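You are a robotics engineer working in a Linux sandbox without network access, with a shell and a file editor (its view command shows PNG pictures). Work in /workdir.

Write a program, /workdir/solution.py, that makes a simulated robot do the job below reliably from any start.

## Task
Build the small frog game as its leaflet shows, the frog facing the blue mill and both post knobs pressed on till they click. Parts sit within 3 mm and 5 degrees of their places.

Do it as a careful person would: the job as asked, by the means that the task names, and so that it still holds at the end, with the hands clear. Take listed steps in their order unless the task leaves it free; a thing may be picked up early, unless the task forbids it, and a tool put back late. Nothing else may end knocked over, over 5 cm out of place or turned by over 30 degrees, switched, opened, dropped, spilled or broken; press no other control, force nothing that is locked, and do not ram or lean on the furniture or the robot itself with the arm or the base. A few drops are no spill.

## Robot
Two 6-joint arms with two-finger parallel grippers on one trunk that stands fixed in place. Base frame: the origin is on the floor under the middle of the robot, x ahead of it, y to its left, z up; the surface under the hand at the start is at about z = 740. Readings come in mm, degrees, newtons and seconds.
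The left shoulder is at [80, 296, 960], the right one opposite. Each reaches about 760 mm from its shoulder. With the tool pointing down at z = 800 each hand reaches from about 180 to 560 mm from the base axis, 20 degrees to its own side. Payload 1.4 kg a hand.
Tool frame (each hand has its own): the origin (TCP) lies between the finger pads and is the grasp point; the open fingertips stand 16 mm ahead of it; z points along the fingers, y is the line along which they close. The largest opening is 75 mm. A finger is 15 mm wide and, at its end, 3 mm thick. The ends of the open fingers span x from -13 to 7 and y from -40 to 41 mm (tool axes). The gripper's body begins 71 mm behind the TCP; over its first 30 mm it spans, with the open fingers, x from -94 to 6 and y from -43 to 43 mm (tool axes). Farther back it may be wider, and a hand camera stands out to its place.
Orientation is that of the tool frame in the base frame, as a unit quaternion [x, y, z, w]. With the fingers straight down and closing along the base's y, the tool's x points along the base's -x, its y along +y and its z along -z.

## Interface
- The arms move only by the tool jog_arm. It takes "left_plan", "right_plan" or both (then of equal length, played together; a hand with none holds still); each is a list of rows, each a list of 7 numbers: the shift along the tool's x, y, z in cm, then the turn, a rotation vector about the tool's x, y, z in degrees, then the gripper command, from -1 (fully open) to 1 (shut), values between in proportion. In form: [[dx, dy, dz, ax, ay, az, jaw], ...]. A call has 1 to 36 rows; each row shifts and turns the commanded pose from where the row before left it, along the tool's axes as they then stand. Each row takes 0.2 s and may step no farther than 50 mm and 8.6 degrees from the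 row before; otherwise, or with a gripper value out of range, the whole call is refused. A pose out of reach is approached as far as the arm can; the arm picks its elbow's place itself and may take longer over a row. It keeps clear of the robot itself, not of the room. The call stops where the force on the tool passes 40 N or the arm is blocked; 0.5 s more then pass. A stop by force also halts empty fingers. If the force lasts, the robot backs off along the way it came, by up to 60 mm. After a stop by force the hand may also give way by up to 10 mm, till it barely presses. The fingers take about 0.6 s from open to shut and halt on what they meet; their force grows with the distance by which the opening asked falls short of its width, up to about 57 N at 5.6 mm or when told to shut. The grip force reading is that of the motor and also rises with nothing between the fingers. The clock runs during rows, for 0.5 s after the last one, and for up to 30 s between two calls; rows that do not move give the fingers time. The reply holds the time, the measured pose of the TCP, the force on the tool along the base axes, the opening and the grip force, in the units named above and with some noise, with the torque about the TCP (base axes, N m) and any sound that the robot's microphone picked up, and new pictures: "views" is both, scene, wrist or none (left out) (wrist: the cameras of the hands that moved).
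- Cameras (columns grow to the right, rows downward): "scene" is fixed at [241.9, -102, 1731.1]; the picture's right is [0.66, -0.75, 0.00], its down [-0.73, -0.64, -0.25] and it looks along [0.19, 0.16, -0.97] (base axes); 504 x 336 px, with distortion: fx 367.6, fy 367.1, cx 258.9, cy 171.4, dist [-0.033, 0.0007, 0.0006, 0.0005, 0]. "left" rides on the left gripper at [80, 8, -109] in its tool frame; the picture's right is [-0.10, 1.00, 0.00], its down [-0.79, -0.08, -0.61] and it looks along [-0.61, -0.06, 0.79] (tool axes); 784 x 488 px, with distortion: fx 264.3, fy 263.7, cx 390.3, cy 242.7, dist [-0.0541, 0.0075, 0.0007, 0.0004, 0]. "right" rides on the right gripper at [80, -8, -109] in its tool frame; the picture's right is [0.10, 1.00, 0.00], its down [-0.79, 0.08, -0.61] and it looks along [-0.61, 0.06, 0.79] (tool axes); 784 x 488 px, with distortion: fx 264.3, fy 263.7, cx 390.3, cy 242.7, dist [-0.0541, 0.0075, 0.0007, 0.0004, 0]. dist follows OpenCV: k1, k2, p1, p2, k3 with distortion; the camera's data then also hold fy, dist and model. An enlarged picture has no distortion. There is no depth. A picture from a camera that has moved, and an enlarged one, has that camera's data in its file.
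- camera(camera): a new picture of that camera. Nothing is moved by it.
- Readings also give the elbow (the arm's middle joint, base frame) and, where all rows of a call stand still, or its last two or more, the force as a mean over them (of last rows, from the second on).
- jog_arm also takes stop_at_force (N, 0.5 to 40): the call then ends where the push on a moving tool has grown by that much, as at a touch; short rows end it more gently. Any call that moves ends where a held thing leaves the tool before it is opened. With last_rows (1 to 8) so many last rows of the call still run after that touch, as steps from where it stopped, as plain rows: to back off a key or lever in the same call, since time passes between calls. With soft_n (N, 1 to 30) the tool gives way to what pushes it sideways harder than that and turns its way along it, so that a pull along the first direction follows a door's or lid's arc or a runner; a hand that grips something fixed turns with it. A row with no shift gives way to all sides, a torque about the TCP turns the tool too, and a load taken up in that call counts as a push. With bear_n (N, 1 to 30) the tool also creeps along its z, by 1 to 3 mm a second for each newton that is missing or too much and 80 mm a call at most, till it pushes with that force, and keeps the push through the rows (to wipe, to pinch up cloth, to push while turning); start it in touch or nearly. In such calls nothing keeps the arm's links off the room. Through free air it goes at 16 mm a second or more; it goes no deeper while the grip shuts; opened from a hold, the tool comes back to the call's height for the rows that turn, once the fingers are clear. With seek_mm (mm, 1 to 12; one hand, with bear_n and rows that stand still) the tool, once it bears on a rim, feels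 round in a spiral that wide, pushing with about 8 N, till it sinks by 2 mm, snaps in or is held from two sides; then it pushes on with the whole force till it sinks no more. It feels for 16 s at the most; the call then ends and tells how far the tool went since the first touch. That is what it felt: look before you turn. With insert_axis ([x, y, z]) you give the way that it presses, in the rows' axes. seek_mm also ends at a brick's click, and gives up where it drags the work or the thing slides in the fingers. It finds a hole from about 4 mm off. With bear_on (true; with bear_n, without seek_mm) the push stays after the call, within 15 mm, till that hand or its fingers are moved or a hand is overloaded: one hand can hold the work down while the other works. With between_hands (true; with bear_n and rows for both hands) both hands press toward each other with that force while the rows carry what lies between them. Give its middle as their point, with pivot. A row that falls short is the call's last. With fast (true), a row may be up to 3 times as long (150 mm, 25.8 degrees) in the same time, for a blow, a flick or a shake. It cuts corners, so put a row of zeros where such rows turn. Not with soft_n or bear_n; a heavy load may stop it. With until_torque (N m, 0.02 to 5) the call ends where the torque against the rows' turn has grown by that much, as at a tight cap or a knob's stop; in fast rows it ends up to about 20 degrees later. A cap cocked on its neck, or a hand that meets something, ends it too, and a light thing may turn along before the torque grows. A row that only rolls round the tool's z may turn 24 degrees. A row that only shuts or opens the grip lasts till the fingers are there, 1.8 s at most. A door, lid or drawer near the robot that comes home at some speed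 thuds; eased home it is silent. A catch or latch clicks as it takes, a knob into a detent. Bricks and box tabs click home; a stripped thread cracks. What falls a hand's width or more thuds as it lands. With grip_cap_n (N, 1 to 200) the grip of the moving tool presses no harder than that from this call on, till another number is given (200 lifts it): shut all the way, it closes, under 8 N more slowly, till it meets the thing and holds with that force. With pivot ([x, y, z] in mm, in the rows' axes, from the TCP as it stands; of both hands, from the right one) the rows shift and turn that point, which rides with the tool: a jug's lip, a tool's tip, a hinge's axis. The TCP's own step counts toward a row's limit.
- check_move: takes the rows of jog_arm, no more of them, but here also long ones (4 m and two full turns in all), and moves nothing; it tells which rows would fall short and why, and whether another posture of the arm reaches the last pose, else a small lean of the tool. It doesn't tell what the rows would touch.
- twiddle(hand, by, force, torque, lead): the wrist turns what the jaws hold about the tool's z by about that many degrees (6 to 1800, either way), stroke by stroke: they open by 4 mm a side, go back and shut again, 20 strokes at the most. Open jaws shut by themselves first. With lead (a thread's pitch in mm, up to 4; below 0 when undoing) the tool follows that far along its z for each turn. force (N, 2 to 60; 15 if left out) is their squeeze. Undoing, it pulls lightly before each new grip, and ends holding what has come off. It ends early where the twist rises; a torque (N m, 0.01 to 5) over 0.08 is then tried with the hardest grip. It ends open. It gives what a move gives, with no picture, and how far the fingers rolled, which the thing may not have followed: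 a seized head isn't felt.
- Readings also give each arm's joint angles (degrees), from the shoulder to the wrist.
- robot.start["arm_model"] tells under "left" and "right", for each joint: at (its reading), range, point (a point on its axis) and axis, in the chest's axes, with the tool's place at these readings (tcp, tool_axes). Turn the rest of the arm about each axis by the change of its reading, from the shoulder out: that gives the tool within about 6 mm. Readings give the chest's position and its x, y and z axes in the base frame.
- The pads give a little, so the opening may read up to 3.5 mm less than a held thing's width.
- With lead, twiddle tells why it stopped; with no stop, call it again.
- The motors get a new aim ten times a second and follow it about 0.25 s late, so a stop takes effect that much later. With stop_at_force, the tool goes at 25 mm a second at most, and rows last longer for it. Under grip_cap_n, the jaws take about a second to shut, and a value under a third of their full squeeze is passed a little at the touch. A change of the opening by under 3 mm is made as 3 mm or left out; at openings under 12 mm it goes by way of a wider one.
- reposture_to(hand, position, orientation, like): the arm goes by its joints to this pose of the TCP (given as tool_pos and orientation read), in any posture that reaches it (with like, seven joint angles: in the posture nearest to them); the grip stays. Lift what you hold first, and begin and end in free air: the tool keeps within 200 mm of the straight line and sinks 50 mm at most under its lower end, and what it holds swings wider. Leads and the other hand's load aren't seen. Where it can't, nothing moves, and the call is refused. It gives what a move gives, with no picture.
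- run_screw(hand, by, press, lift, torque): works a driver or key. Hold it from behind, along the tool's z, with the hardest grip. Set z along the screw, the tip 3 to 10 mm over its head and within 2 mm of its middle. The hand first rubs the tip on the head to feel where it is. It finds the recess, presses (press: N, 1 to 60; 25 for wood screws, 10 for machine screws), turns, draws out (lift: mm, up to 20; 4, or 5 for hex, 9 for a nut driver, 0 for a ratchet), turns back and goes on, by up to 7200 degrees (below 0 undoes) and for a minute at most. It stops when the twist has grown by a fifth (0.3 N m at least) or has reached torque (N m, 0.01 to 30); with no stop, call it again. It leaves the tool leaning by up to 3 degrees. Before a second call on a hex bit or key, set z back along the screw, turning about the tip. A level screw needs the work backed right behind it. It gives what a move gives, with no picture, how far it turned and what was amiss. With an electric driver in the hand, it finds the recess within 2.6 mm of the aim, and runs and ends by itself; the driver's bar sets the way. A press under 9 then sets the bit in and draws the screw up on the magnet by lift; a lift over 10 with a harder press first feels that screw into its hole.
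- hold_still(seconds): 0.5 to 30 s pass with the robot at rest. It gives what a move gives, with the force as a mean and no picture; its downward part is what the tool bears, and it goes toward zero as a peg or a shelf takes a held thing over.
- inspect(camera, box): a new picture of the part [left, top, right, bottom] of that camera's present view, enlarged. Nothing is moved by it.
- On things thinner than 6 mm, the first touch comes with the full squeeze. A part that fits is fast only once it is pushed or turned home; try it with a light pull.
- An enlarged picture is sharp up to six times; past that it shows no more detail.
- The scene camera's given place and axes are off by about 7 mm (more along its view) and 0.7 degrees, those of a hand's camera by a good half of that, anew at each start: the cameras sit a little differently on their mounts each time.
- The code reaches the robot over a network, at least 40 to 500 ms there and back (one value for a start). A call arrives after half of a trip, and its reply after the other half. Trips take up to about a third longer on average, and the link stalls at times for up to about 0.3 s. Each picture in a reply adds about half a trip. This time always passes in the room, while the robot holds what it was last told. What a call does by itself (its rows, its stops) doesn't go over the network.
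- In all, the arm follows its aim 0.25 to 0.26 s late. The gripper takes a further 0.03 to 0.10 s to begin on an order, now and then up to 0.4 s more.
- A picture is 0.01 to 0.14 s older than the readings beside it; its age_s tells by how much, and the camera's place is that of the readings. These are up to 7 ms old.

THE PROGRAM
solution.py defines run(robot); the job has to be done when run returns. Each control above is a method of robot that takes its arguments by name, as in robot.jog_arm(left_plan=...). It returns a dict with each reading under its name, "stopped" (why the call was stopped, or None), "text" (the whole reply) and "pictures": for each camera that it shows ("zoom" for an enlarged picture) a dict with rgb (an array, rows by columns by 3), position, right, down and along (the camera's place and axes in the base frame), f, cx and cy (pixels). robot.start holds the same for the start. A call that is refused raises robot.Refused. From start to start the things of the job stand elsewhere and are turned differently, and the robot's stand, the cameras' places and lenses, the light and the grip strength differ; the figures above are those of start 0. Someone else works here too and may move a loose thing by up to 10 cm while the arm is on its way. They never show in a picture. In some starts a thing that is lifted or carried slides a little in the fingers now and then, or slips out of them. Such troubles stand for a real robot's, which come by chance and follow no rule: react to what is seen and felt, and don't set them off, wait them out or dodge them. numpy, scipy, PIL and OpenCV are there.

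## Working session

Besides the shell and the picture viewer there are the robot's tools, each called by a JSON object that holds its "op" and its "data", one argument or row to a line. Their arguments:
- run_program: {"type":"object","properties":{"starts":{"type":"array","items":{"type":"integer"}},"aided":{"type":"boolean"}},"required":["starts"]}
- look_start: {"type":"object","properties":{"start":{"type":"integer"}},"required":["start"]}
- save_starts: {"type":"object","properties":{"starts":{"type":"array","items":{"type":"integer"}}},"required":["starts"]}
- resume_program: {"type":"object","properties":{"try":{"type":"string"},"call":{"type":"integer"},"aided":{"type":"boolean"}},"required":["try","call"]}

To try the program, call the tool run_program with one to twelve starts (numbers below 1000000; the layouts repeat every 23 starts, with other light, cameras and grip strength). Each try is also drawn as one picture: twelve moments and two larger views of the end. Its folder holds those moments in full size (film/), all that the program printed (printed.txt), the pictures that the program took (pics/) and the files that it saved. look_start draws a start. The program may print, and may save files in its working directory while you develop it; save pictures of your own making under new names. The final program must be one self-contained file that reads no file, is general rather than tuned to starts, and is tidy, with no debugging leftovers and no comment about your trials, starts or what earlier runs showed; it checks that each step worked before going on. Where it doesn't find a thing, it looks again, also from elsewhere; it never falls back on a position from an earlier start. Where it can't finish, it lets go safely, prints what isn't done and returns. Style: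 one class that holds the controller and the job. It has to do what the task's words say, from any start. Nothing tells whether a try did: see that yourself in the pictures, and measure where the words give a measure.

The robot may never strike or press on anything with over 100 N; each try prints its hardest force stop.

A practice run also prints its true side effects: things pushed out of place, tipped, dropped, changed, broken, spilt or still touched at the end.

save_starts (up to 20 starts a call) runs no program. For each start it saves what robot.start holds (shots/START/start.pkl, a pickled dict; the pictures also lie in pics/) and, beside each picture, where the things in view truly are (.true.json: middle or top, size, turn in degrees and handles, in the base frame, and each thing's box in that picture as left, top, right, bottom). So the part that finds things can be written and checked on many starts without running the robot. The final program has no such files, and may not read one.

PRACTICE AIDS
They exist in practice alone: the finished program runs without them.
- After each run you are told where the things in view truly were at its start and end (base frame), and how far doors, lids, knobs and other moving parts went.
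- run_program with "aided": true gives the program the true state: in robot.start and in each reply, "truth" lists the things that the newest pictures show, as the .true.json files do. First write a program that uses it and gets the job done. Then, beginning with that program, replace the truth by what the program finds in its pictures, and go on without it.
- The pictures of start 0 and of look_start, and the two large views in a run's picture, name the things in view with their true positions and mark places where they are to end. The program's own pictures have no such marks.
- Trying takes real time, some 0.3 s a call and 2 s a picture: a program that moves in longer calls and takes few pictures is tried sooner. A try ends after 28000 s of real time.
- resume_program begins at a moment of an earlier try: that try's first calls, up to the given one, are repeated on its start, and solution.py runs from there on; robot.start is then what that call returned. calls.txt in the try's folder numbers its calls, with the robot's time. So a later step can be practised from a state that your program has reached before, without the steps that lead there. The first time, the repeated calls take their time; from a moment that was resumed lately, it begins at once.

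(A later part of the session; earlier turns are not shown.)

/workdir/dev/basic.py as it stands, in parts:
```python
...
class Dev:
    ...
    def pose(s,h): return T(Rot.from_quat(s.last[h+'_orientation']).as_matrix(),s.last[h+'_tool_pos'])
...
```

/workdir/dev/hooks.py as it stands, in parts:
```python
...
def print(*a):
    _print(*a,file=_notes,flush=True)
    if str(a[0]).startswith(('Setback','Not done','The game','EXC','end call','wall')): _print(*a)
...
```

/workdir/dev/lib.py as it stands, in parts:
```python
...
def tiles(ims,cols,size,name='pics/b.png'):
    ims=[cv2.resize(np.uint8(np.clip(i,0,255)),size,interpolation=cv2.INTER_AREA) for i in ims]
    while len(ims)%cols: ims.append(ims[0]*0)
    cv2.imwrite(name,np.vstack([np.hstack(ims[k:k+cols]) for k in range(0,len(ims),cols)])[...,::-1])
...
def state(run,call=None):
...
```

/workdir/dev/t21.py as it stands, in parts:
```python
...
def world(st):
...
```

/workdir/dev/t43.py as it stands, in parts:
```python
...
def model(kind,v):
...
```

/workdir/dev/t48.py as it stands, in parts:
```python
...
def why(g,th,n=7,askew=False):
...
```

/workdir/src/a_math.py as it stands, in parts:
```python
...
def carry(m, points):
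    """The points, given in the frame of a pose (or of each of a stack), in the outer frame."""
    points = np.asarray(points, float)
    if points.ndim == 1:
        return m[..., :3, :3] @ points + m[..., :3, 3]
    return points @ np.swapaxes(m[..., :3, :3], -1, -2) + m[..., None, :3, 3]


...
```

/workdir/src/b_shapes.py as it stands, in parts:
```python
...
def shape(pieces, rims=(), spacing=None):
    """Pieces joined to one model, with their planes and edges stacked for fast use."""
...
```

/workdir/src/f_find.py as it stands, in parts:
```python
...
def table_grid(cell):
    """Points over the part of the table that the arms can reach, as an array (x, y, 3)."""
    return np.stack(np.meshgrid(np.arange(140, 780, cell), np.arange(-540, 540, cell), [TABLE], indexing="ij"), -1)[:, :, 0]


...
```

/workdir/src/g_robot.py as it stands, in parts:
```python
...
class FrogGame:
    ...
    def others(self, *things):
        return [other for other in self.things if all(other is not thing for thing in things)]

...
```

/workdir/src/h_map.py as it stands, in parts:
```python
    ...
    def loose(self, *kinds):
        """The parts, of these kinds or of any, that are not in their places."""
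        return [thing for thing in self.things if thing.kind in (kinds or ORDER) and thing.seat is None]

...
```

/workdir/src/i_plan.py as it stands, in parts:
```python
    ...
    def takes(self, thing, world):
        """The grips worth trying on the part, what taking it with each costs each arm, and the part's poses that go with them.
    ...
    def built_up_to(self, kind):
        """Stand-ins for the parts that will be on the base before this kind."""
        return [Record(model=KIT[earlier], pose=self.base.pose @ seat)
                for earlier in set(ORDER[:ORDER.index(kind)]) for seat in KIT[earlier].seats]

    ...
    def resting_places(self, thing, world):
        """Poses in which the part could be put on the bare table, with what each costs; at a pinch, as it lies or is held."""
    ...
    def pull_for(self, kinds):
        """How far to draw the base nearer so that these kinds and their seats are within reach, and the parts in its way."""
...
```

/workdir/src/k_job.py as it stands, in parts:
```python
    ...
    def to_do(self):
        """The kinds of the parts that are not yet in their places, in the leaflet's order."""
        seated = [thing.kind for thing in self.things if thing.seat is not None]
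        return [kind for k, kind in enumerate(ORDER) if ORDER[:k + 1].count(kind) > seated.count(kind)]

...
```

{"op": "run_program", "data": {
  "starts": [159,156,138,140,146,151,152,158]
}}

```text
start 159: the program ran to its end; ended at 1102 s after 538 calls; force stops 0; side effects: none; picture: runs/043_start159/film.png
truly, at the start (base frame, mm): small frog game base middle [451.0, -34.0, 818.0], turned -80.0 degrees; brass frog middle [357.0, -282.0, 759.0], turned -31.0 degrees; blue mill middle [571.0, -265.0, 753.0], turned -67.0 degrees; yellow bridge middle [223.0, 21.0, 760.0], turned 72.0 degrees; sloping side board middle [391.0, 168.0, 785.0], turned -13.0 degrees; yellow bridge middle [241.0, -38.0, 763.0], turned 176.0 degrees; sloping side board middle [399.0, 205.0, 785.0], turned -13.0 degrees; lettered back board middle [408.0, 242.0, 794.0], turned -13.0 degrees; top rail middle [298.0, 0.0, 746.0], turned -86.0 degrees; yellow sun middle [286.0, -273.0, 766.0], turned -49.0 degrees; post knob middle [239.0, 189.0, 753.0], turned 58.0 degrees; post knob middle [263.0, 254.0, 753.0], turned -117.0 degrees; peg holder middle [365.0, -210.0, 752.0], turned -90.0 degrees; board holder middle [399.0, 205.0, 754.0], turned -13.0 degrees; frog game leaflet middle [700.0, 19.0, 873.0], turned -97.0 degrees; piston wing nut middle [380.0, 520.0, 751.0], turned -90.0 degrees
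truly, at the end (base frame, mm): small frog game base middle [451.0, -33.0, 818.0], turned -80.0 degrees; brass frog middle [475.0, -29.0, 797.0], turned -78.0 degrees; blue mill middle [401.0, -41.0, 807.0], turned -80.0 degrees; yellow bridge middle [411.0, -99.0, 794.0], turned 100.0 degrees; sloping side board middle [434.0, 64.0, 820.0], turned 10.0 degrees; yellow bridge middle [391.0, 15.0, 794.0], turned 100.0 degrees; sloping side board middle [468.0, -131.0, 820.0], turned 10.0 degrees; lettered back board middle [534.0, -19.0, 829.0], turned -80.0 degrees; top rail middle [534.0, -19.0, 881.0], turned -80.0 degrees; yellow sun middle [534.0, -18.0, 903.0], turned -80.0 degrees; post knob middle [551.0, -116.0, 901.0], turned 15.0 degrees; post knob middle [516.0, 79.0, 901.0], turned -75.0 degrees; peg holder middle [365.0, -210.0, 752.0], turned -90.0 degrees; board holder middle [399.0, 204.0, 754.0], turned -13.0 degrees; brass follower middle [290.0, 550.0, 745.0], turned -90.0 degrees; scrap tray middle [500.0, 520.0, 753.0], turned -90.0 degrees
The game is built.
end call 538 t=1102 cpu=321
wall 1668 mem 381

start 156: the program ran to its end; ended at 1871 s after 848 calls; force stops 0; side effects: none; picture: runs/043_start156/film.png
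truly, at the start (base frame, mm): small frog game base middle [555.0, 20.0, 818.0], turned -90.0 degrees; brass frog middle [552.0, -201.0, 764.0], turned -124.0 degrees; blue mill middle [652.0, -219.0, 753.0], turned -89.0 degrees; yellow bridge middle [434.0, 36.0, 746.0], turned -92.0 degrees; sloping side board middle [556.0, 192.0, 785.0], turned 17.0 degrees; yellow bridge middle [416.0, -241.0, 760.0], turned -113.0 degrees; sloping side board middle [545.0, 228.0, 785.0], turned 17.0 degrees; lettered back board middle [534.0, 264.0, 794.0], turned 17.0 degrees; top rail middle [400.0, 42.0, 746.0], turned -90.0 degrees; yellow sun middle [702.0, -15.0, 766.0], turned -155.0 degrees; post knob middle [406.0, 330.0, 753.0], turned 95.0 degrees; post knob middle [401.0, 279.0, 753.0], turned 126.0 degrees; peg holder middle [533.0, -140.0, 752.0], turned -91.0 degrees; board holder middle [545.0, 228.0, 754.0], turned 17.0 degrees
truly, at the end (base frame, mm): small frog game base middle [463.0, 15.0, 818.0], turned -93.0 degrees; brass frog middle [488.0, 14.0, 797.0], turned -93.0 degrees; blue mill middle [413.0, 17.0, 807.0], turned 87.0 degrees; yellow bridge middle [416.0, 75.0, 794.0], turned -93.0 degrees; sloping side board middle [468.0, 113.0, 820.0], turned -3.0 degrees; yellow bridge middle [411.0, -40.0, 794.0], turned -93.0 degrees; sloping side board middle [458.0, -84.0, 820.0], turned -3.0 degrees; lettered back board middle [546.0, 11.0, 829.0], turned -93.0 degrees; top rail middle [547.0, 12.0, 881.0], turned -93.0 degrees; yellow sun middle [691.0, -167.0, 746.0], turned -174.0 degrees; post knob middle [542.0, -88.0, 901.0], turned 129.0 degrees; post knob middle [551.0, 110.0, 901.0], turned -69.0 degrees; board holder middle [545.0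, 229.0, 754.0], turned 17.0 degrees; brass follower middle [440.0, 600.0, 745.0], turned -90.0 degrees; peg holder middle [533.0, -140.0, 752.0], turned -91.0 degrees; piston wing nut middle [530.0, 570.0, 751.0], turned -90.0 degrees
Setback: the frog is not where it was
Setback: the bridge was not between the fingers as it should be
Setback: the sun has slipped out of the fingers
Setback: the sun cannot be got at as it seems to lie
Setback: no hand can get at the sun
Setback: no hand can get at the sun
Setback: the sun cannot be got at as it seems to lie
Setback: no hand can get at the sun
Setback: no hand can get at the sun
Setback: the sun cannot be got at as it seems to lie
Setback: no hand can get at the sun
Setback: no hand can get at the sun
Setback: the sun cannot be got at as it seems to lie
Setback: no hand can get at the sun
Not done: sun
end call 848 t=1870 cpu=549
wall 2539 mem 526

start 138: the program ran to its end; ended at 1343 s after 612 calls; force stops 0; side effects: none; picture: runs/043_start138/film.png
truly, at the start (base frame, mm): small frog game base middle [455.0, 20.0, 818.0], turned -90.0 degrees; brass frog middle [477.0, -213.0, 765.0], turned -116.0 degrees; blue mill middle [301.0, -242.0, 753.0], turned -146.0 degrees; yellow bridge middle [335.0, 41.0, 763.0], turned 122.0 degrees; sloping side board middle [452.0, 225.0, 785.0], turned 7.0 degrees; yellow bridge middle [617.0, -80.0, 760.0], turned 89.0 degrees; sloping side board middle [447.0, 263.0, 785.0], turned 7.0 degrees; lettered back board middle [442.0, 301.0, 794.0], turned 7.0 degrees; top rail middle [298.0, 69.0, 746.0], turned -87.0 degrees; yellow sun middle [593.0, 33.0, 766.0], turned -24.0 degrees; post knob middle [584.0, 109.0, 753.0], turned 119.0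 degrees; post knob middle [355.0, 161.0, 753.0], turned 141.0 degrees; board holder middle [447.0, 263.0, 754.0], turned 7.0 degrees; peg holder middle [449.0, -151.0, 752.0], turned -83.0 degrees; piston wing nut middle [430.0, 570.0, 751.0], turned -90.0 degrees; brass follower middle [340.0, 600.0, 745.0], turned -90.0 degrees
truly, at the end (base frame, mm): small frog game base middle [431.0, 21.0, 818.0], turned -95.0 degrees; brass frog middle [456.0, 19.0, 797.0], turned -95.0 degrees; blue mill middle [381.0, 25.0, 807.0], turned -95.0 degrees; yellow bridge middle [386.0, 83.0, 794.0], turned 86.0 degrees; sloping side board middle [440.0, 119.0, 820.0], turned -5.0 degrees; yellow bridge middle [377.0, -33.0, 794.0], turned -95.0 degrees; sloping side board middle [423.0, -78.0, 820.0], turned -5.0 degrees; lettered back board middle [515.0, 13.0, 829.0], turned -95.0 degrees; top rail middle [515.0, 13.0, 881.0], turned -95.0 degrees; yellow sun middle [515.0, 13.0, 903.0], turned 85.0 degrees; post knob middle [507.0, -85.0, 901.0], turned 150.0 degrees; post knob middle [523.0, 112.0, 901.0], turned 171.0 degrees; board holder middle [447.0, 263.0, 754.0], turned 7.0 degrees; peg holder middle [449.0, -151.0, 752.0], turned -83.0 degrees; brass follower middle [340.0, 600.0, 745.0], turned -90.0 degrees; piston wing nut middle [430.0, 570.0, 751.0], turned -90.0 degrees
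The game is built.
end call 612 t=1343 cpu=402
wall 2007 mem 391

start 140: the program ran to its end; ended at 1380 s after 673 calls; force stops 0; side effects: none; picture: runs/043_start140/film.png
truly, at the start (base frame, mm): small frog game base middle [399.0, 40.0, 818.0], turned -90.0 degrees; brass frog middle [382.0, -233.0, 759.0], turned 20.0 degrees; blue mill middle [531.0, -266.0, 753.0], turned -105.0 degrees; yellow bridge middle [217.0, -116.0, 760.0], turned -101.0 degrees; sloping side board middle [415.0, 202.0, 785.0], turned -5.0 degrees; yellow bridge middle [461.0, -224.0, 760.0], turned 45.0 degrees; sloping side board middle [418.0, 240.0, 785.0], turned -5.0 degrees; lettered back board middle [421.0, 278.0, 794.0], turned -5.0 degrees; top rail middle [259.0, 16.0, 746.0], turned -91.0 degrees; yellow sun middle [453.0, -105.0, 757.0], turned -83.0 degrees; post knob middle [468.0, 330.0, 753.0], turned 112.0 degrees; post knob middle [232.0, 175.0, 753.0], turned -18.0 degrees; peg holder middle [365.0, -160.0, 752.0], turned -90.0 degrees; board holder middle [418.0, 240.0, 754.0], turned -5.0 degrees; frog game leaflet middle [710.0, -3.0, 873.0], turned -93.0 degrees
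truly, at the end (base frame, mm): small frog game base middle [399.0, 40.0, 818.0], turned -90.0 degrees; brass frog middle [423.0, 39.0, 797.0], turned -90.0 degrees; blue mill middle [348.0, 41.0, 807.0], turned -90.0 degrees; yellow bridge middle [349.0, 98.0, 794.0], turned -90.0 degrees; sloping side board middle [398.0, -60.0, 820.0], turned 0.0 degrees; yellow bridge middle [349.0, -18.0, 794.0], turned 90.0 degrees; sloping side board middle [398.0, 139.0, 820.0], turned 0.0 degrees; lettered back board middle [483.0, 38.0, 829.0], turned -90.0 degrees; top rail middle [482.0, 40.0, 881.0], turned -90.0 degrees; yellow sun middle [483.0, 40.0, 903.0], turned -90.0 degrees; post knob middle [483.0, 138.0, 901.0], turned -104.0 degrees; post knob middle [483.0, -60.0, 901.0], turned 140.0 degrees; board holder middle [418.0, 240.0, 754.0], turned -5.0 degrees; peg holder middle [365.0, -160.0, 752.0], turned -90.0 degrees
Setback: the bridge is not where it was
Setback: the bridge is not where it was
Setback: no hand can get at the sun
Setback: the sun cannot be got at as it seems to lie
Setback: no clear way for the right arm
The game is built.
end call 673 t=1380 cpu=437
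wall 2053 mem 703

start 146: the program ran to its end; ended at 2017 s after 904 calls; force stops 0; side effects: none; picture: runs/043_start146/film.png
truly, at the start (base frame, mm): small frog game base middle [467.0, -70.0, 818.0], turned -95.0 degrees; brass frog middle [640.0, -317.0, 764.0], turned -178.0 degrees; blue mill middle [658.0, -234.0, 753.0], turned 152.0 degrees; yellow bridge middle [464.0, -333.0, 760.0], turned 1.0 degrees; sloping side board middle [523.0, 125.0, 785.0], turned 6.0 degrees; yellow bridge middle [599.0, -251.0, 760.0], turned -112.0 degrees; sloping side board middle [519.0, 162.0, 785.0], turned 6.0 degrees; lettered back board middle [515.0, 200.0, 794.0], turned 6.0 degrees; top rail middle [323.0, -38.0, 746.0], turned 96.0 degrees; yellow sun middle [482.0, -209.0, 757.0], turned -89.0 degrees; post knob middle [384.0, 246.0, 753.0], turned 125.0 degrees; post knob middle [384.0, 79.0, 753.0], turned 62.0 degrees; peg holder middle [399.0, -264.0, 752.0], turned -91.0 degrees; board holder middle [519.0, 162.0, 754.0], turned 6.0 degrees
truly, at the end (base frame, mm): small frog game base middle [467.0, -70.0, 818.0], turned -95.0 degrees; brass frog middle [491.0, -72.0, 797.0], turned -95.0 degrees; blue mill middle [417.0, -66.0, 807.0], turned -95.0 degrees; yellow bridge middle [412.0, -123.0, 794.0], turned 85.0 degrees; sloping side board middle [475.0, 29.0, 820.0], turned -5.0 degrees; yellow bridge middle [422.0, -8.0, 794.0], turned 85.0 degrees; sloping side board middle [459.0, -168.0, 820.0], turned -5.0 degrees; lettered back board middle [551.0, -76.0, 829.0], turned 85.0 degrees; top rail middle [550.0, -77.0, 881.0], turned -95.0 degrees; yellow sun middle [550.0, -77.0, 903.0], turned -95.0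 degrees; post knob middle [559.0, 22.0, 901.0], turned 32.0 degrees; post knob middle [542.0, -176.0, 901.0], turned 165.0 degrees; peg holder middle [399.0, -264.0, 752.0], turned -91.0 degrees; scrap tray middle [550.0, 470.0, 753.0], turned -90.0 degrees; board holder middle [518.0, 161.0, 754.0], turned 6.0 degrees
Setback: the frog has slipped out of the fingers
Setback: the bridge is not where it was
Setback: the bridge is not where it was
Setback: the bridge is not where it was
Setback: the bridge is not where it was
Setback: the bridge has slipped out of the fingers
Setback: no hand can get at the sun
Setback: the sun cannot be got at as it seems to lie
Setback: the right arm does not reach
The game is built.
end call 904 t=2016 cpu=623
wall 2637 mem 688

start 151: the program ran to its end; ended at 2200 s after 1068 calls; force stops 0; side effects: none; picture: runs/043_start151/film.png
truly, at the start (base frame, mm): small frog game base middle [455.0, 20.0, 818.0], turned -90.0 degrees; brass frog middle [443.0, -230.0, 764.0], turned -100.0 degrees; blue mill middle [602.0, 8.0, 753.0], turned 105.0 degrees; yellow bridge middle [523.0, -189.0, 765.0], turned -107.0 degrees; sloping side board middle [503.0, 172.0, 785.0], turned 5.0 degrees; yellow bridge middle [606.0, -231.0, 760.0], turned -144.0 degrees; sloping side board middle [500.0, 210.0, 785.0], turned 5.0 degrees; lettered back board middle [496.0, 248.0, 794.0], turned 5.0 degrees; top rail middle [310.0, 51.0, 746.0], turned -85.0 degrees; yellow sun middle [354.0, -234.0, 766.0], turned 104.0 degrees; post knob middle [517.0, 324.0, 753.0], turned -25.0 degrees; post knob middle [431.0, 312.0, 753.0], turned 17.0 degrees; peg holder middle [415.0, -145.0, 752.0], turned -90.0 degrees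; brass follower middle [340.0, 600.0, 745.0], turned -90.0 degrees; piston wing nut middle [430.0, 570.0, 751.0], turned -90.0 degrees; piston spacer middle [340.0, 700.0, 752.0], turned -90.0 degrees
truly, at the end (base frame, mm): small frog game base middle [455.0, 20.0, 818.0], turned -90.0 degrees; brass frog middle [480.0, 20.0, 797.0], turned -90.0 degrees; blue mill middle [405.0, 21.0, 807.0], turned -90.0 degrees; yellow bridge middle [405.0, -39.0, 794.0], turned -90.0 degrees; sloping side board middle [454.0, -79.0, 820.0], turned 0.0 degrees; yellow bridge middle [405.0, 77.0, 794.0], turned -90.0 degrees; sloping side board middle [455.0, 119.0, 820.0], turned 0.0 degrees; lettered back board middle [539.0, 21.0, 829.0], turned -90.0 degrees; top rail middle [539.0, 19.0, 881.0], turned -90.0 degrees; yellow sun middle [540.0, 20.0, 903.0], turned 90.0 degrees; post knob middle [539.0, 119.0, 901.0], turned 101.0 degrees; post knob middle [539.0, -79.0, 901.0], turned -41.0 degrees; peg holder middle [415.0, -145.0, 752.0], turned -90.0 degrees; board holder middle [499.0, 209.0, 754.0], turned 4.0 degrees; piston wing nut middle [430.0, 570.0, 751.0], turned -90.0 degrees; scrap tray middle [550.0, 570.0, 753.0], turned -90.0 degrees
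Setback: not found: knob, knob
Setback: not found: knob
Setback: not found: knob, knob
Setback: not found: knob, knob
Setback: not found: knob, knob
Setback: the mill is not where it was
Setback: the base is not in sight
Setback: the knob does not go into its place
Setback: the base has been moved
The game is built.
end call 1068 t=2200 cpu=738
wall 2994 mem 346

start 152: the program ran to its end; ended at 521 s after 189 calls; force stops 0; side effects: none; picture: runs/043_start152/film.png
truly, at the start (base frame, mm): small frog game base middle [498.0, 0.0, 818.0], turned -89.0 degrees; brass frog middle [367.0, -255.0, 764.0], turned 40.0 degrees; blue mill middle [640.0, -27.0, 753.0], turned 160.0 degrees; yellow bridge middle [509.0, -229.0, 760.0], turned -135.0 degrees; sloping side board middle [500.0, 149.0, 785.0], turned 3.0 degrees; yellow bridge middle [446.0, -240.0, 760.0], turned 167.0 degrees; sloping side board middle [498.0, 187.0, 785.0], turned 3.0 degrees; lettered back board middle [496.0, 225.0, 794.0], turned 3.0 degrees; top rail middle [369.0, 24.0, 746.0], turned 89.0 degrees; yellow sun middle [645.0, -245.0, 766.0], turned 52.0 degrees; post knob middle [476.0, 278.0, 753.0], turned -144.0 degrees; post knob middle [372.0, 178.0, 753.0], turned -57.0 degrees; peg holder middle [465.0, -160.0, 752.0], turned -90.0 degrees; brass follower middle [390.0, 600.0, 745.0], turned -90.0 degrees; piston wing nut middle [480.0, 570.0, 751.0], turned -90.0 degrees; piston spacer middle [390.0, 700.0, 752.0], turned -90.0 degrees
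truly, at the end (base frame, mm): small frog game base middle [498.0, 0.0, 818.0], turned -89.0 degrees; brass frog middle [523.0, 1.0, 797.0], turned -90.0 degrees; blue mill middle [640.0, -27.0, 753.0], turned 160.0 degrees; yellow bridge middle [509.0, -229.0, 760.0], turned -135.0 degrees; sloping side board middle [500.0, 149.0, 785.0], turned 3.0 degrees; yellow bridge middle [446.0, -240.0, 760.0], turned 167.0 degrees; sloping side board middle [498.0, 187.0, 785.0], turned 3.0 degrees; lettered back board middle [496.0, 225.0, 794.0], turned 3.0 degrees; top rail middle [369.0, 24.0, 746.0], turned 89.0 degrees; yellow sun middle [645.0, -245.0, 766.0], turned 52.0 degrees; post knob middle [476.0, 278.0, 753.0], turned -144.0 degrees; post knob middle [372.0, 178.0, 753.0], turned -57.0 degrees; peg holder middle [465.0, -160.0, 752.0], turned -90.0 degrees; board holder middle [498.0, 187.0, 754.0], turned 3.0 degrees; piston wing nut middle [480.0, 570.0, 751.0], turned -90.0 degrees; piston spacer middle [390.0, 700.0, 752.0], turned -90.0 degrees
Setback: no hand can get at the rail
Setback: the rail cannot be got at as it seems to lie
Setback: no hand can get at the rail
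Setback: no hand can get at the mill
Setback: the rail cannot be got at as it seems to lie
Setback: no hand can get at the rail
Setback: no hand can get at the rail
Setback: the mill cannot be got at as it seems to lie
Setback: no hand can get at the rail
Setback: no hand can get at the rail
Setback: the rail cannot be got at as it seems to lie
Setback: no hand can get at the mill
Not done: mill, bridge, bridge, side board, side board, back board, rail, knob, knob, sun
end call 189 t=521 cpu=233
wall 889 mem 320

start 158: the program ran to its end; ended at 1435 s after 561 calls; force stops 0; side effects: none; picture: runs/043_start158/film.png
truly, at the start (base frame, mm): small frog game base middle [505.0, -80.0, 818.0], turned -90.0 degrees; brass frog middle [421.0, -326.0, 764.0], turned 98.0 degrees; blue mill middle [316.0, -354.0, 753.0], turned -177.0 degrees; yellow bridge middle [374.0, -44.0, 766.0], turned 179.0 degrees; sloping side board middle [451.0, 120.0, 785.0], turned 4.0 degrees; yellow bridge middle [647.0, -138.0, 760.0], turned 79.0 degrees; sloping side board middle [449.0, 158.0, 785.0], turned 4.0 degrees; lettered back board middle [446.0, 195.0, 794.0], turned 4.0 degrees; top rail middle [362.0, -80.0, 746.0], turned -90.0 degrees; yellow sun middle [637.0, -186.0, 766.0], turned -161.0 degrees; post knob middle [335.0, 134.0, 753.0], turned -66.0 degrees; post knob middle [317.0, 17.0, 753.0], turned 57.0 degrees; board holder middle [449.0, 158.0, 754.0], turned 4.0 degrees; peg holder middle [465.0, -260.0, 752.0], turned -90.0 degrees
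truly, at the end (base frame, mm): small frog game base middle [505.0, -80.0, 818.0], turned -90.0 degrees; brass frog middle [529.0, -81.0, 797.0], turned -90.0 degrees; blue mill middle [455.0, -81.0, 807.0], turned -90.0 degrees; yellow bridge middle [455.0, -139.0, 794.0], turned -90.0 degrees; sloping side board middle [506.0, 19.0, 820.0], turned 0.0 degrees; yellow bridge middle [455.0, -23.0, 794.0], turned 90.0 degrees; sloping side board middle [504.0, -179.0, 820.0], turned 0.0 degrees; lettered back board middle [446.0, 195.0, 794.0], turned 4.0 degrees; top rail middle [394.0, -83.0, 746.0], turned -90.0 degrees; yellow sun middle [637.0, -186.0, 766.0], turned -161.0 degrees; post knob middle [335.0, 134.0, 753.0], turned -66.0 degrees; post knob middle [317.0, 17.0, 753.0], turned 57.0 degrees; peg holder middle [465.0, -260.0, 752.0], turned -90.0 degrees; brass follower middle [390.0, 500.0, 745.0], turned -90.0 degrees; piston wing nut middle [480.0, 470.0, 751.0], turned -90.0 degrees; board holder middle [449.0, 157.0, 754.0], turned 4.0 degrees
Setback: no hand can get at the rail
Setback: there is nowhere to put the rail
Setback: there is nowhere to put the rail
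Setback: the rail has slipped out of the fingers
Setback: the rail does not lie as it seemed to
Setback: the rail does not lie as it seemed to
Setback: the rail is not where it was
Setback: no hand can get at the rail
Setback: the rail cannot be got at as it seems to lie
Setback: no hand can get at the rail
Setback: no hand can get at the rail
Setback: the rail cannot be got at as it seems to lie
Setback: no hand can get at the rail
Setback: no hand can get at the rail
Setback: the rail cannot be got at as it seems to lie
Setback: no hand can get at the rail
Setback: no hand can get at the rail
Setback: the rail cannot be got at as it seems to lie
Setback: no hand can get at the rail
Setback: no hand can get at the back board
Setback: the rail cannot be got at as it seems to lie
Setback: no hand can get at the rail
Setback: no hand can get at the rail
Setback: the back board cannot be got at as it seems to lie
Setback: no hand can get at the rail
Setback: no hand can get at the rail
Setback: the rail cannot be got at as it seems to lie
Setback: no hand can get at the back board
Not done: back board, rail, knob, knob, sun
end call 561 t=1435 cpu=523
wall 2020 mem 719
```

```bash
cd /workdir && export OMP_NUM_THREADS=1 && cat dev/t48.py | head -30; cat src/h_map.py; ls runs/043_start152/state* runs/043_start158/state* | tr '\n' ' ' | sed 's/runs\/043_start//g'
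```

```text
exec(open('dev/t21.py').read().split("if __name")[0])
def why(g,th,n=7,askew=False):
    print('---',th.kind,desc(th.pose@pose(th.model.middle)))
    gr=grips_of(th.kind,askew); T=((th.pose@th.model.same)[:,None]@gr.pose).reshape(-1,4,4); W=np.tile(gr.width,len(th.model.same)); D=np.tile(gr.depth,len(th.model.same)); out=[]
    for h in HANDS:
        a=g.arms[h]; J=g.joints(a,T); lw=np.array([leeway(h,g.joints(a,t)) for t in (T,raised(T,30),T@BACK)]); ok=np.flatnonzero(lw[0]>-3)
        for k in ok[::len(ok)//400+1]:
            r=g.hand_room(T[k:k+1],opening_for(W[k]),g.others(th))[0]; out.append((min(lw[:,k].min()-1,r),h,k,J[k],lw[:,k],r))
    for s,h,k,j,lw,r in sorted(out,key=lambda o:-o[0])[:n]:
        print(h,'w%d d%d'%(W[k],D[k]),j.round(),lw.round(1),'room %.1f'%r,[(t.kind,round(float(x),1)) for t in g.others(th) for x in g.hand_room(T[k:k+1],opening_for(W[k]),[t]) if x<min(3,g.hand_room(T[k:k+1],opening_for(W[k]),[])[0]-.01)])
if __name__=='__main__':
    g=world(7); g.things=[t for t in g.things if t.kind!='bridge']; why(g,g.loose('rail')[0])
    g=world(16); why(g,g.loose('bridge')[0]); why(g,g.loose('bridge')[1],2)
    g=world(22); why(g,g.loose('bridge')[0],4); why(g,g.loose('bridge')[1],4)
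    for st in (11,18):
        g=world(st); g.move_base(pose(-(42 if st==11 else 90)*X)@g.base.pose); why(g,g.loose('sun')[0],4); print(g.takes(g.loose('sun')[0],g.others(g.loose('sun')[0])).take.min(0))
    # ------------------------------------------------------------ the map of the table

    def loose(self, *kinds):
        """The parts, of these kinds or of any, that are not in their places."""
        return [thing for thing in self.things if thing.kind in (kinds or ORDER) and thing.seat is None]

    def missing(self):
        """The kinds of the parts that are not on the map, each as often as it is lacking."""
        return [kind for k, kind in enumerate(ORDER) if ORDER[:k + 1].count(kind) > sum(t.kind == kind for t in self.things)]

    def lose(self, thing, how):
        """Takes a part off the map, to be looked for round its last place."""
        self.things, self.lost_at = self.others(thing), carry(thing.pose, thing.model.middle)
        for arm in self.arms.values():
            arm.held = None if arm.held is thing else arm.held
        raise Trouble("the %s %s" % (thing.kind, how))

    def find_standing(self, model, views):
        """The pose in which the views show a large thing standing on the table, or None."""
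        sights = [self.sight(view) for view in views]
        starts = standing_poses(model, views, [(self.base.model, self.base.pose)], 3)
        best = max((fit(model, start, sights, 10, count=300) for start in starts), key=lambda result: result.share * result.score)
        return levelled(best.pose) if best.share > 0.28 else None

    def find_boards(self, views):
        """Finds the boards' holder and what stands in each of its slots."""
        holder = self.find_standing(BOARDS, views)
        if holder is not None:
            boards = [self.add(kind, holder @ slot) for kind, slot in SLOTS]
            self.add("board holder", holder)
            for board in boards:
                sights = [self.sight(view, board) for view in views]
                results = [fit(board.model, board.pose @ half, sights, 4, (2, 1), 300) for half in HALF_TURN]
                board.pose = max(results, key=lambda result: result.score).pose

    def find_slotted(self, views):
        """Maps the missing boards that stand in their slots."""
        for holder, (kind, slot) in itertools.product([thing for thing in self.things if thing.kind == "board holder"], SLOTS):
            at = holder.pose @ slot
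            if kind in self.missing() and all(apart(at, board.pose)[0] > 25 for board in self.loose(kind)):
                starts = [at @ pose((x, y, 0)) @ half for x in range(-28, 29, 14) for y in (-10, -5, 0, 5, 10) for half in HALF_TURN]
                result = best_fit(KIT[kind], starts, [self.sight(view) for view in views], 6, (6, 3), 200)
                print("slotted", kind, round(result.share, 2), result.points, offset(at, result.pose))  # DEV
                if result.share > 0.35:
                    self.add(kind, result.pose)

    def spots_of(self, kinds, views):
        """Where the views show the colours of these parts, on the table or on the base: the likeliest places first."""
        def over_base(points):
            return (np.abs(carry(inverse(self.base.pose), points)[..., :2]) < self.base.model.high[:2]).all(-1)

        spots = []
        for colour in sorted({KIT[kind].colour_of for kind in kinds}):
            covers = [(t.model, t.pose) for t in self.things if t.model.colour_of == colour or t.model.high[2] > 60]
            alike = [(shape([p]), t.pose) for t in self.things for p in t.model.pieces if p.colour == colour or t is self.base and p.colour == WOOD]
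            found = colour_spots(views, colour, covers, 0, lambda points: ~over_base(points))
            found += [(point, 0.6 * strength) for point, strength in colour_spots(views, colour, alike, DECK, over_base)]
            found = [(point, strength * ramp(min(norm(point - at) for at in SHOULDER.values()), 760, 660)
                      * ramp(norm(point - self.base.pose[:3, 3]), 620, 380)) for point, strength in found]
            found.sort(key=lambda spot: -spot[1])
            wanted = sum(KIT[kind].colour_of == colour for kind in kinds)
            spots += [Record(colour=colour, point=point, rank=k - wanted, views=[]) for k, (point, strength) in enumerate(found) if strength > 0.12]
        seats = [(KIT[kind].colour_of, carry(self.base.pose @ KIT[kind].seats[k], KIT[kind].middle)) for kind in set(kinds) for k in self.free_seats(kind)]
        return spots + [Record(colour=colour, point=point, rank=-1, views=[]) for colour, point in seats if norm(point - self.lost_at) < 30]

    def find_parts(self, views):
        """Looks closely at the spots where the views may show the missing parts, and maps those that it recognises."""
        spots = self.spots_of(self.missing(), views)
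        for ranks in (range(-9, 0), range(0, 2), range(2, 5)):
            sizes = {KIT[kind].colour_of: max(44, 1.1 * KIT[kind].radius) for kind in sorted(self.missing(), key=lambda kind: KIT[kind].radius)}
            batch = [spot for spot in spots if spot.rank in ranks and spot.colour in sizes]
            if not batch:
                continue
            for arm, quality in self.tour(np.array([spot.point for spot in batch]), 2):
                for spot in itertools.compress(batch, quality > 0.15):
                    spot.views.append(self.zoom(arm, spot.point, sizes[spot.colour] + 4))
            results = []
            for spot in batch:
                sights = [self.sight(view) for view in spot.views[-3:]]
                covers = [(t.model, t.pose) for t in self.things if t.model.colour_of == spot.colour]
                blobs = [blob for blob in (blob_at(sight, spot.colour, spot.point, sizes[spot.colour], covers) for sight in sights) if blob.mask.any()]
                kinds = [kind for kind in dict.fromkeys(ORDER) if KIT[kind].colour_of == spot.colour and KIT[kind].radius < sizes[spot.colour]]
                if blobs:
                    results.append(max(((recognise(KIT[kind], spot.point, blobs, sights, self.things), kind) for kind in kinds), key=lambda pair: pair[0].merit))
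            for result, kind in sorted(results, key=lambda pair: -pair[0].merit):
                middle = carry(result.pose, KIT[kind].middle)
                print("spot", kind, round(result.merit, 2), middle.round())  # DEV
                if kind in self.missing() and result.merit > (0.4 - 0.03 * self.setbacks if kind == "knob" else 0.22) and all(
                        norm(middle - carry(t.pose, t.model.middle)) > 15 for t in self.things if t.kind == kind):
                    self.claim_seat(self.add(kind, settled(KIT[kind], right_way_up(kind, result.pose))))

    def claim_seat(self, thing):
        """Counts a part that was found in one of its places as seated; a knob has to have clicked there."""
        for k in self.free_seats(thing.kind):
            for at in self.base.pose @ thing.model.seats[k] @ thing.model.same:
                if in_place(thing.kind, thing.pose, at) and (thing.kind != "knob" or k in self.pressed):
                    thing.pose, thing.seat = at, k
                    return

    def take_stock(self, views):
        """Maps the holders and all parts, and the bare table between them."""
        self.find_boards(views)
        for kind in ("rail", "peg holder"):
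            at = self.find_standing(KIT[kind], views)
            if at is not None:
                self.add(kind, at)
        self.find_parts(views)
        self.bare = bare_table(views, self.things)

    def search(self, near):
        """Looks anew for the missing parts: round the point, then all over the table."""
        grid = table_grid(45).reshape(-1, 3)
        grid = grid[(grid[:, 0] > 180) & (grid[:, 0] < 700) & (np.abs(grid[:, 1]) < 450)]
        for points, most in ((grid[norm(grid[:, :2] - near[:2]) < 150], 4), (grid, 9)):
            views = [self.see(arm) for arm, _ in self.tour(points, 3, most=most)]
            self.check_map(views)
            self.find_slotted(views)
            self.find_parts(views)
            if not self.missing():
                return

    def check_map(self, views):
        """Follows the base and the holders if they have been moved, and forgets the parts that are no longer in their places."""
        if not any(self.base_in(view) is not None for view in sorted(views, key=self.base_shows, reverse=True)[:3]):
            return
        for thing in list(self.things):
            sights = [self.sight(view, thing) for view in views]
            if thing is self.base or thing.seat is not None or thing.kind == "board holder" or any(arm.held is thing for arm in self.arms.values()):
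                continue
            result = fit(thing.model, thing.pose, sights, 5, (3, 3), 300)
            if result.points > 60 and result.share < 0.2:
                self.things = self.others(thing)
                at = self.find_standing(thing.model, views) if hasattr(thing.model, "slices") else None
                if at is not None:
                    self.add(thing.kind, at)

    def base_shows(self, view):
        """How many points of the base's outline the view should show."""
        return len(visible_outline(view, self.base.model, inverse(view.camera) @ self.base.pose, view.hand, 200).points)

    def base_in(self, view):
        """The base's pose as this view has it, or None. The map follows it if it has been moved."""
        at = self.find_base(view)
        if at is not None and max(np.array(apart(self.base.pose, levelled(at))) / (MOVED, 3)) > 1:
            print("base moved", offset(self.base.pose, at))  # DEV
            self.move_base(levelled(at))
        return at
152/state_068.pkl 152/state_081.pkl 152/state_094.pkl 152/state_108.pkl 152/state_131.pkl 152/state_146.pkl 152/state_160.pkl 152/state_174.pkl 158/state_093.pkl 158/state_106.pkl 158/state_119.pkl 158/state_137.pkl 158/state_149.pkl 158/state_163.pkl 158/state_175.pkl 158/state_190.pkl 158/state_200.pkl 158/state_214.pkl 158/state_224.pkl 158/state_227.pkl 158/state_242.pkl 158/state_246.pkl 158/state_249.pkl 158/state_255.pkl 158/state_278.pkl 158/state_290.pkl 158/state_305.pkl 158/state_321.pkl 158/state_335.pkl 158/state_349.pkl 158/state_363.pkl 158/state_378.pkl 158/state_392.pkl 158/state_403.pkl 158/state_426.pkl 158/state_440.pkl 158/state_452.pkl 158/state_466.pkl 158/state_477.pkl 158/state_494.pkl 158/state_517.pkl 158/state_537.pkl 158/state_545.pkl 
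```

```bash
cd /workdir && export OMP_NUM_THREADS=1 && sed -n '/^def table_grid/,/^def [a-z_]*(/p;/^def bare_table/,/^$/p' src/f_find.py | grep -v '^$' | head -40; cat > dev/t84.py <<'E'
exec(open('dev/t48.py').read().split("if __name__=='__main__':\n    g=world(7)")[0])
def plan_map(g,K=3):
    G=table_grid(4.0); im=np.repeat(np.repeat(np.uint8(g.bare)*70+30,K,0),K,1); im=np.dstack([im]*3).copy()
    for t in g.things:
        for p in t.model.pieces:
            q=(carry(t.pose,p.points)[:,:2]-G[0,0,:2])/4*K; cv2.fillConvexPoly(im,cv2.convexHull(np.int32(q[:,::-1])),[int(c) for c in PAL[min(p.colour,5)]])
    for x in range(200,800,100): cv2.putText(im,str(x),(2,int((x-G[0,0,0])/4*K)),0,.4,(255,255,255))
    for y in range(-400,500,200): cv2.putText(im,str(y),(int((y-G[0,0,1])/4*K),12),0,.4,(255,255,255))
    return im
if __name__=='__main__':
    ims=[]
    for run,c in (('043_start152',94),('043_start158',227)):
        g=state(run,c); g.setbacks=0; print(g.to_do()); r=g.loose('rail')[0]; L,way=g.pull_for(set(g.to_do()) if 'board' in g.to_do()[0] else {g.to_do()[0]}); print(L,[t.kind for t in way],g.takes(r,g.others(r)).take.min(0))
        coming=[Record(model=g.base.model,pose=pose(-(L+8)*X)@g.base.pose)]; P,_=g.resting_places(r,g.others(r)+g.built_up_to('rail')+coming); print(len(P)); why(g,r,3)
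        ims.append(plan_map(g))
    tiles(ims,2,ims[0].shape[1::-1])
E
python3 dev/t84.py; grep -A28 -m1 "PICK rail" runs/043_start158/notes.txt | cut -c1-150; grep -h "PICK rail" runs/0*_start{14,37,20,66}/notes.txt | cut -c1-150
```

```text
def table_grid(cell):
    """Points over the part of the table that the arms can reach, as an array (x, y, 3)."""
    return np.stack(np.meshgrid(np.arange(140, 780, cell), np.arange(-540, 540, cell), [TABLE], indexing="ij"), -1)[:, :, 0]
def votes(views, maps, masks, points):
def bare_table(views, things):
    """A mask, over the table's grid, of the wood that shows between the things and on which nothing unknown stands."""
    grid = table_grid(4.0)
    covers = [(thing.model, thing.pose) for thing in things]
    maps = (ramp(colour_map(view, WOOD), 0, 0.3) for view in views)
    wood, seen = votes(views, maps, [uncovered(view, covers) for view in views], grid)
    feet = np.vstack([carry(thing.pose, thing.model.corners) for thing in things])
    inside = ((grid[..., :2] > feet[:, :2].min(0)) & (grid[..., :2] < feet[:, :2].max(0))).all(-1)
    return inside & (ndimage.median_filter(np.where(seen < 0.5, 1, wood), 5) > 0.3)
['frog', 'mill', 'bridge', 'bridge', 'side board', 'side board', 'back board', 'rail', 'knob', 'knob', 'sun']
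0 [] [3.38 3.51]
4
--- rail (381.4 22.8 746.5 y88.9 t0.0)
right w24 d12 [ 39.  39.  90.  41. -11. -48.] [46.9 48.4 48.2] room 3.6 []
right w24 d12 [ 42.  43.  83.  49.  -5. -46.] [46.9 47.2 47.9] room 3.5 []
right w24 d12 [ 44.  48.  74.  58.   1. -44.] [43.5 38.7 39. ] room 3.1 []
['bridge', 'bridge', 'side board', 'side board', 'back board', 'rail', 'knob', 'knob', 'sun']
== call 190 t=474 cpu=197 PICK rail right w24 d12 sq1 c11.1 tilt 0 from (363 -77 740 y91 t0) to (324 -172 740 y90 t0)
confirm rail 1.0 0.99 245 [-0.  -0.  -0.8  0.   0.1 -0. ]
confirm rail 0.97 0.95 465 [ 0.2  0.   0.2  0.   0.  -0. ]
gripped rail 24.0 23.2 0.7
  in hand 0.92 184 [-1.4 -0.7 -1.6 -0.1 -0.5 -0.1] 1
  -- put, call 200
Setback: there is nowhere to put the rail
   (call 200)
  -- put, call 200
  in hand 0.92 183 [0.7 0.4 0.4 0.1 0.3 0.2] 1
down 0.5 0.9 [-0.1, -0.3, 1.3]
down -2.0 -0.1 [-0.2, 0.4, 0.4]
down -4.5 -0.5 [-1.0, 0.7, 3.5]
  lean [ 0.1 -0.2]
confirm rail 0.99 0.99 222 [ 0.1  0.1 -0.7  0.3 -0.2  0.2]
== call 214 t=517 cpu=211 PICK rail right w24 d12 sq1 c12.3 tilt 0 from (344 -108 740 y80 t0) to (324 -164 740 y89 t0)
confirm rail 1.0 1.0 216 [-0.2  0.6 -1.6  0.  -0.   0.1]
confirm rail 0.99 0.98 414 [ 0.3 -0.3  0.2  0.1 -0.2 -0. ]
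gripped rail 24.0 23.2 1.6
  in hand 0.93 194 [-0.6  0.4 -1.   0.2  0.1  0.4] 1
  -- put, call 224
Setback: there is nowhere to put the rail
   (call 224)
  -- put, call 224
Setback: the rail has slipped out of the fingers
   (call 225)
  -- search, call 227
spot rail 0.29 [ 403. -152.  847.]
== call 242 t=595 cpu=240 PICK rail right w24 d4 sq1 c36.7 tilt 6 from (404 -158 851 y75 t108) to (392 -317 851 y113 t108)
== call 241 t=566 cpu=204 PICK rail right w24 d12 sq1 c15.9 tilt 8 from (387 18 740 y-92 t0) to (484 -264 740 y-174 t0)
== call 773 t=1526 cpu=387 PICK rail right w24 d12 sq1 c5.5 tilt 48 from (493 -256 741 y175 t0) to 0
== call 156 t=389 cpu=182 PICK rail right w24 d12 sq1 c15.2 tilt 0 from (364 -77 740 y-89 t0) to (544 -332 740 y-178 t0)
== call 354 t=811 cpu=327 PICK rail right w24 d12 sq1 c6.7 tilt 48 from (545 -317 740 y180 t0) to 0Traceback (most recent call last):
  File "/workdir/dev/t84.py", line 13, in <module>
    g=state(run,c); g.setbacks=0; print(g.to_do()); r=g.loose('rail')[0]; L,way=g.pull_for(set(g.to_do()) if 'board' in g.to_do()[0] else {g.to_do()[0]}); print(L,[t.kind for t in way],g.takes(r,g.others(r)).take.min(0))
                                                      ~~~~~~~~~~~~~~~^^^
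IndexError: list index out of range
grep: runs/0*_start37/notes.txt: No such file or directory
grep: runs/0*_start20/notes.txt: No such file or directory
```

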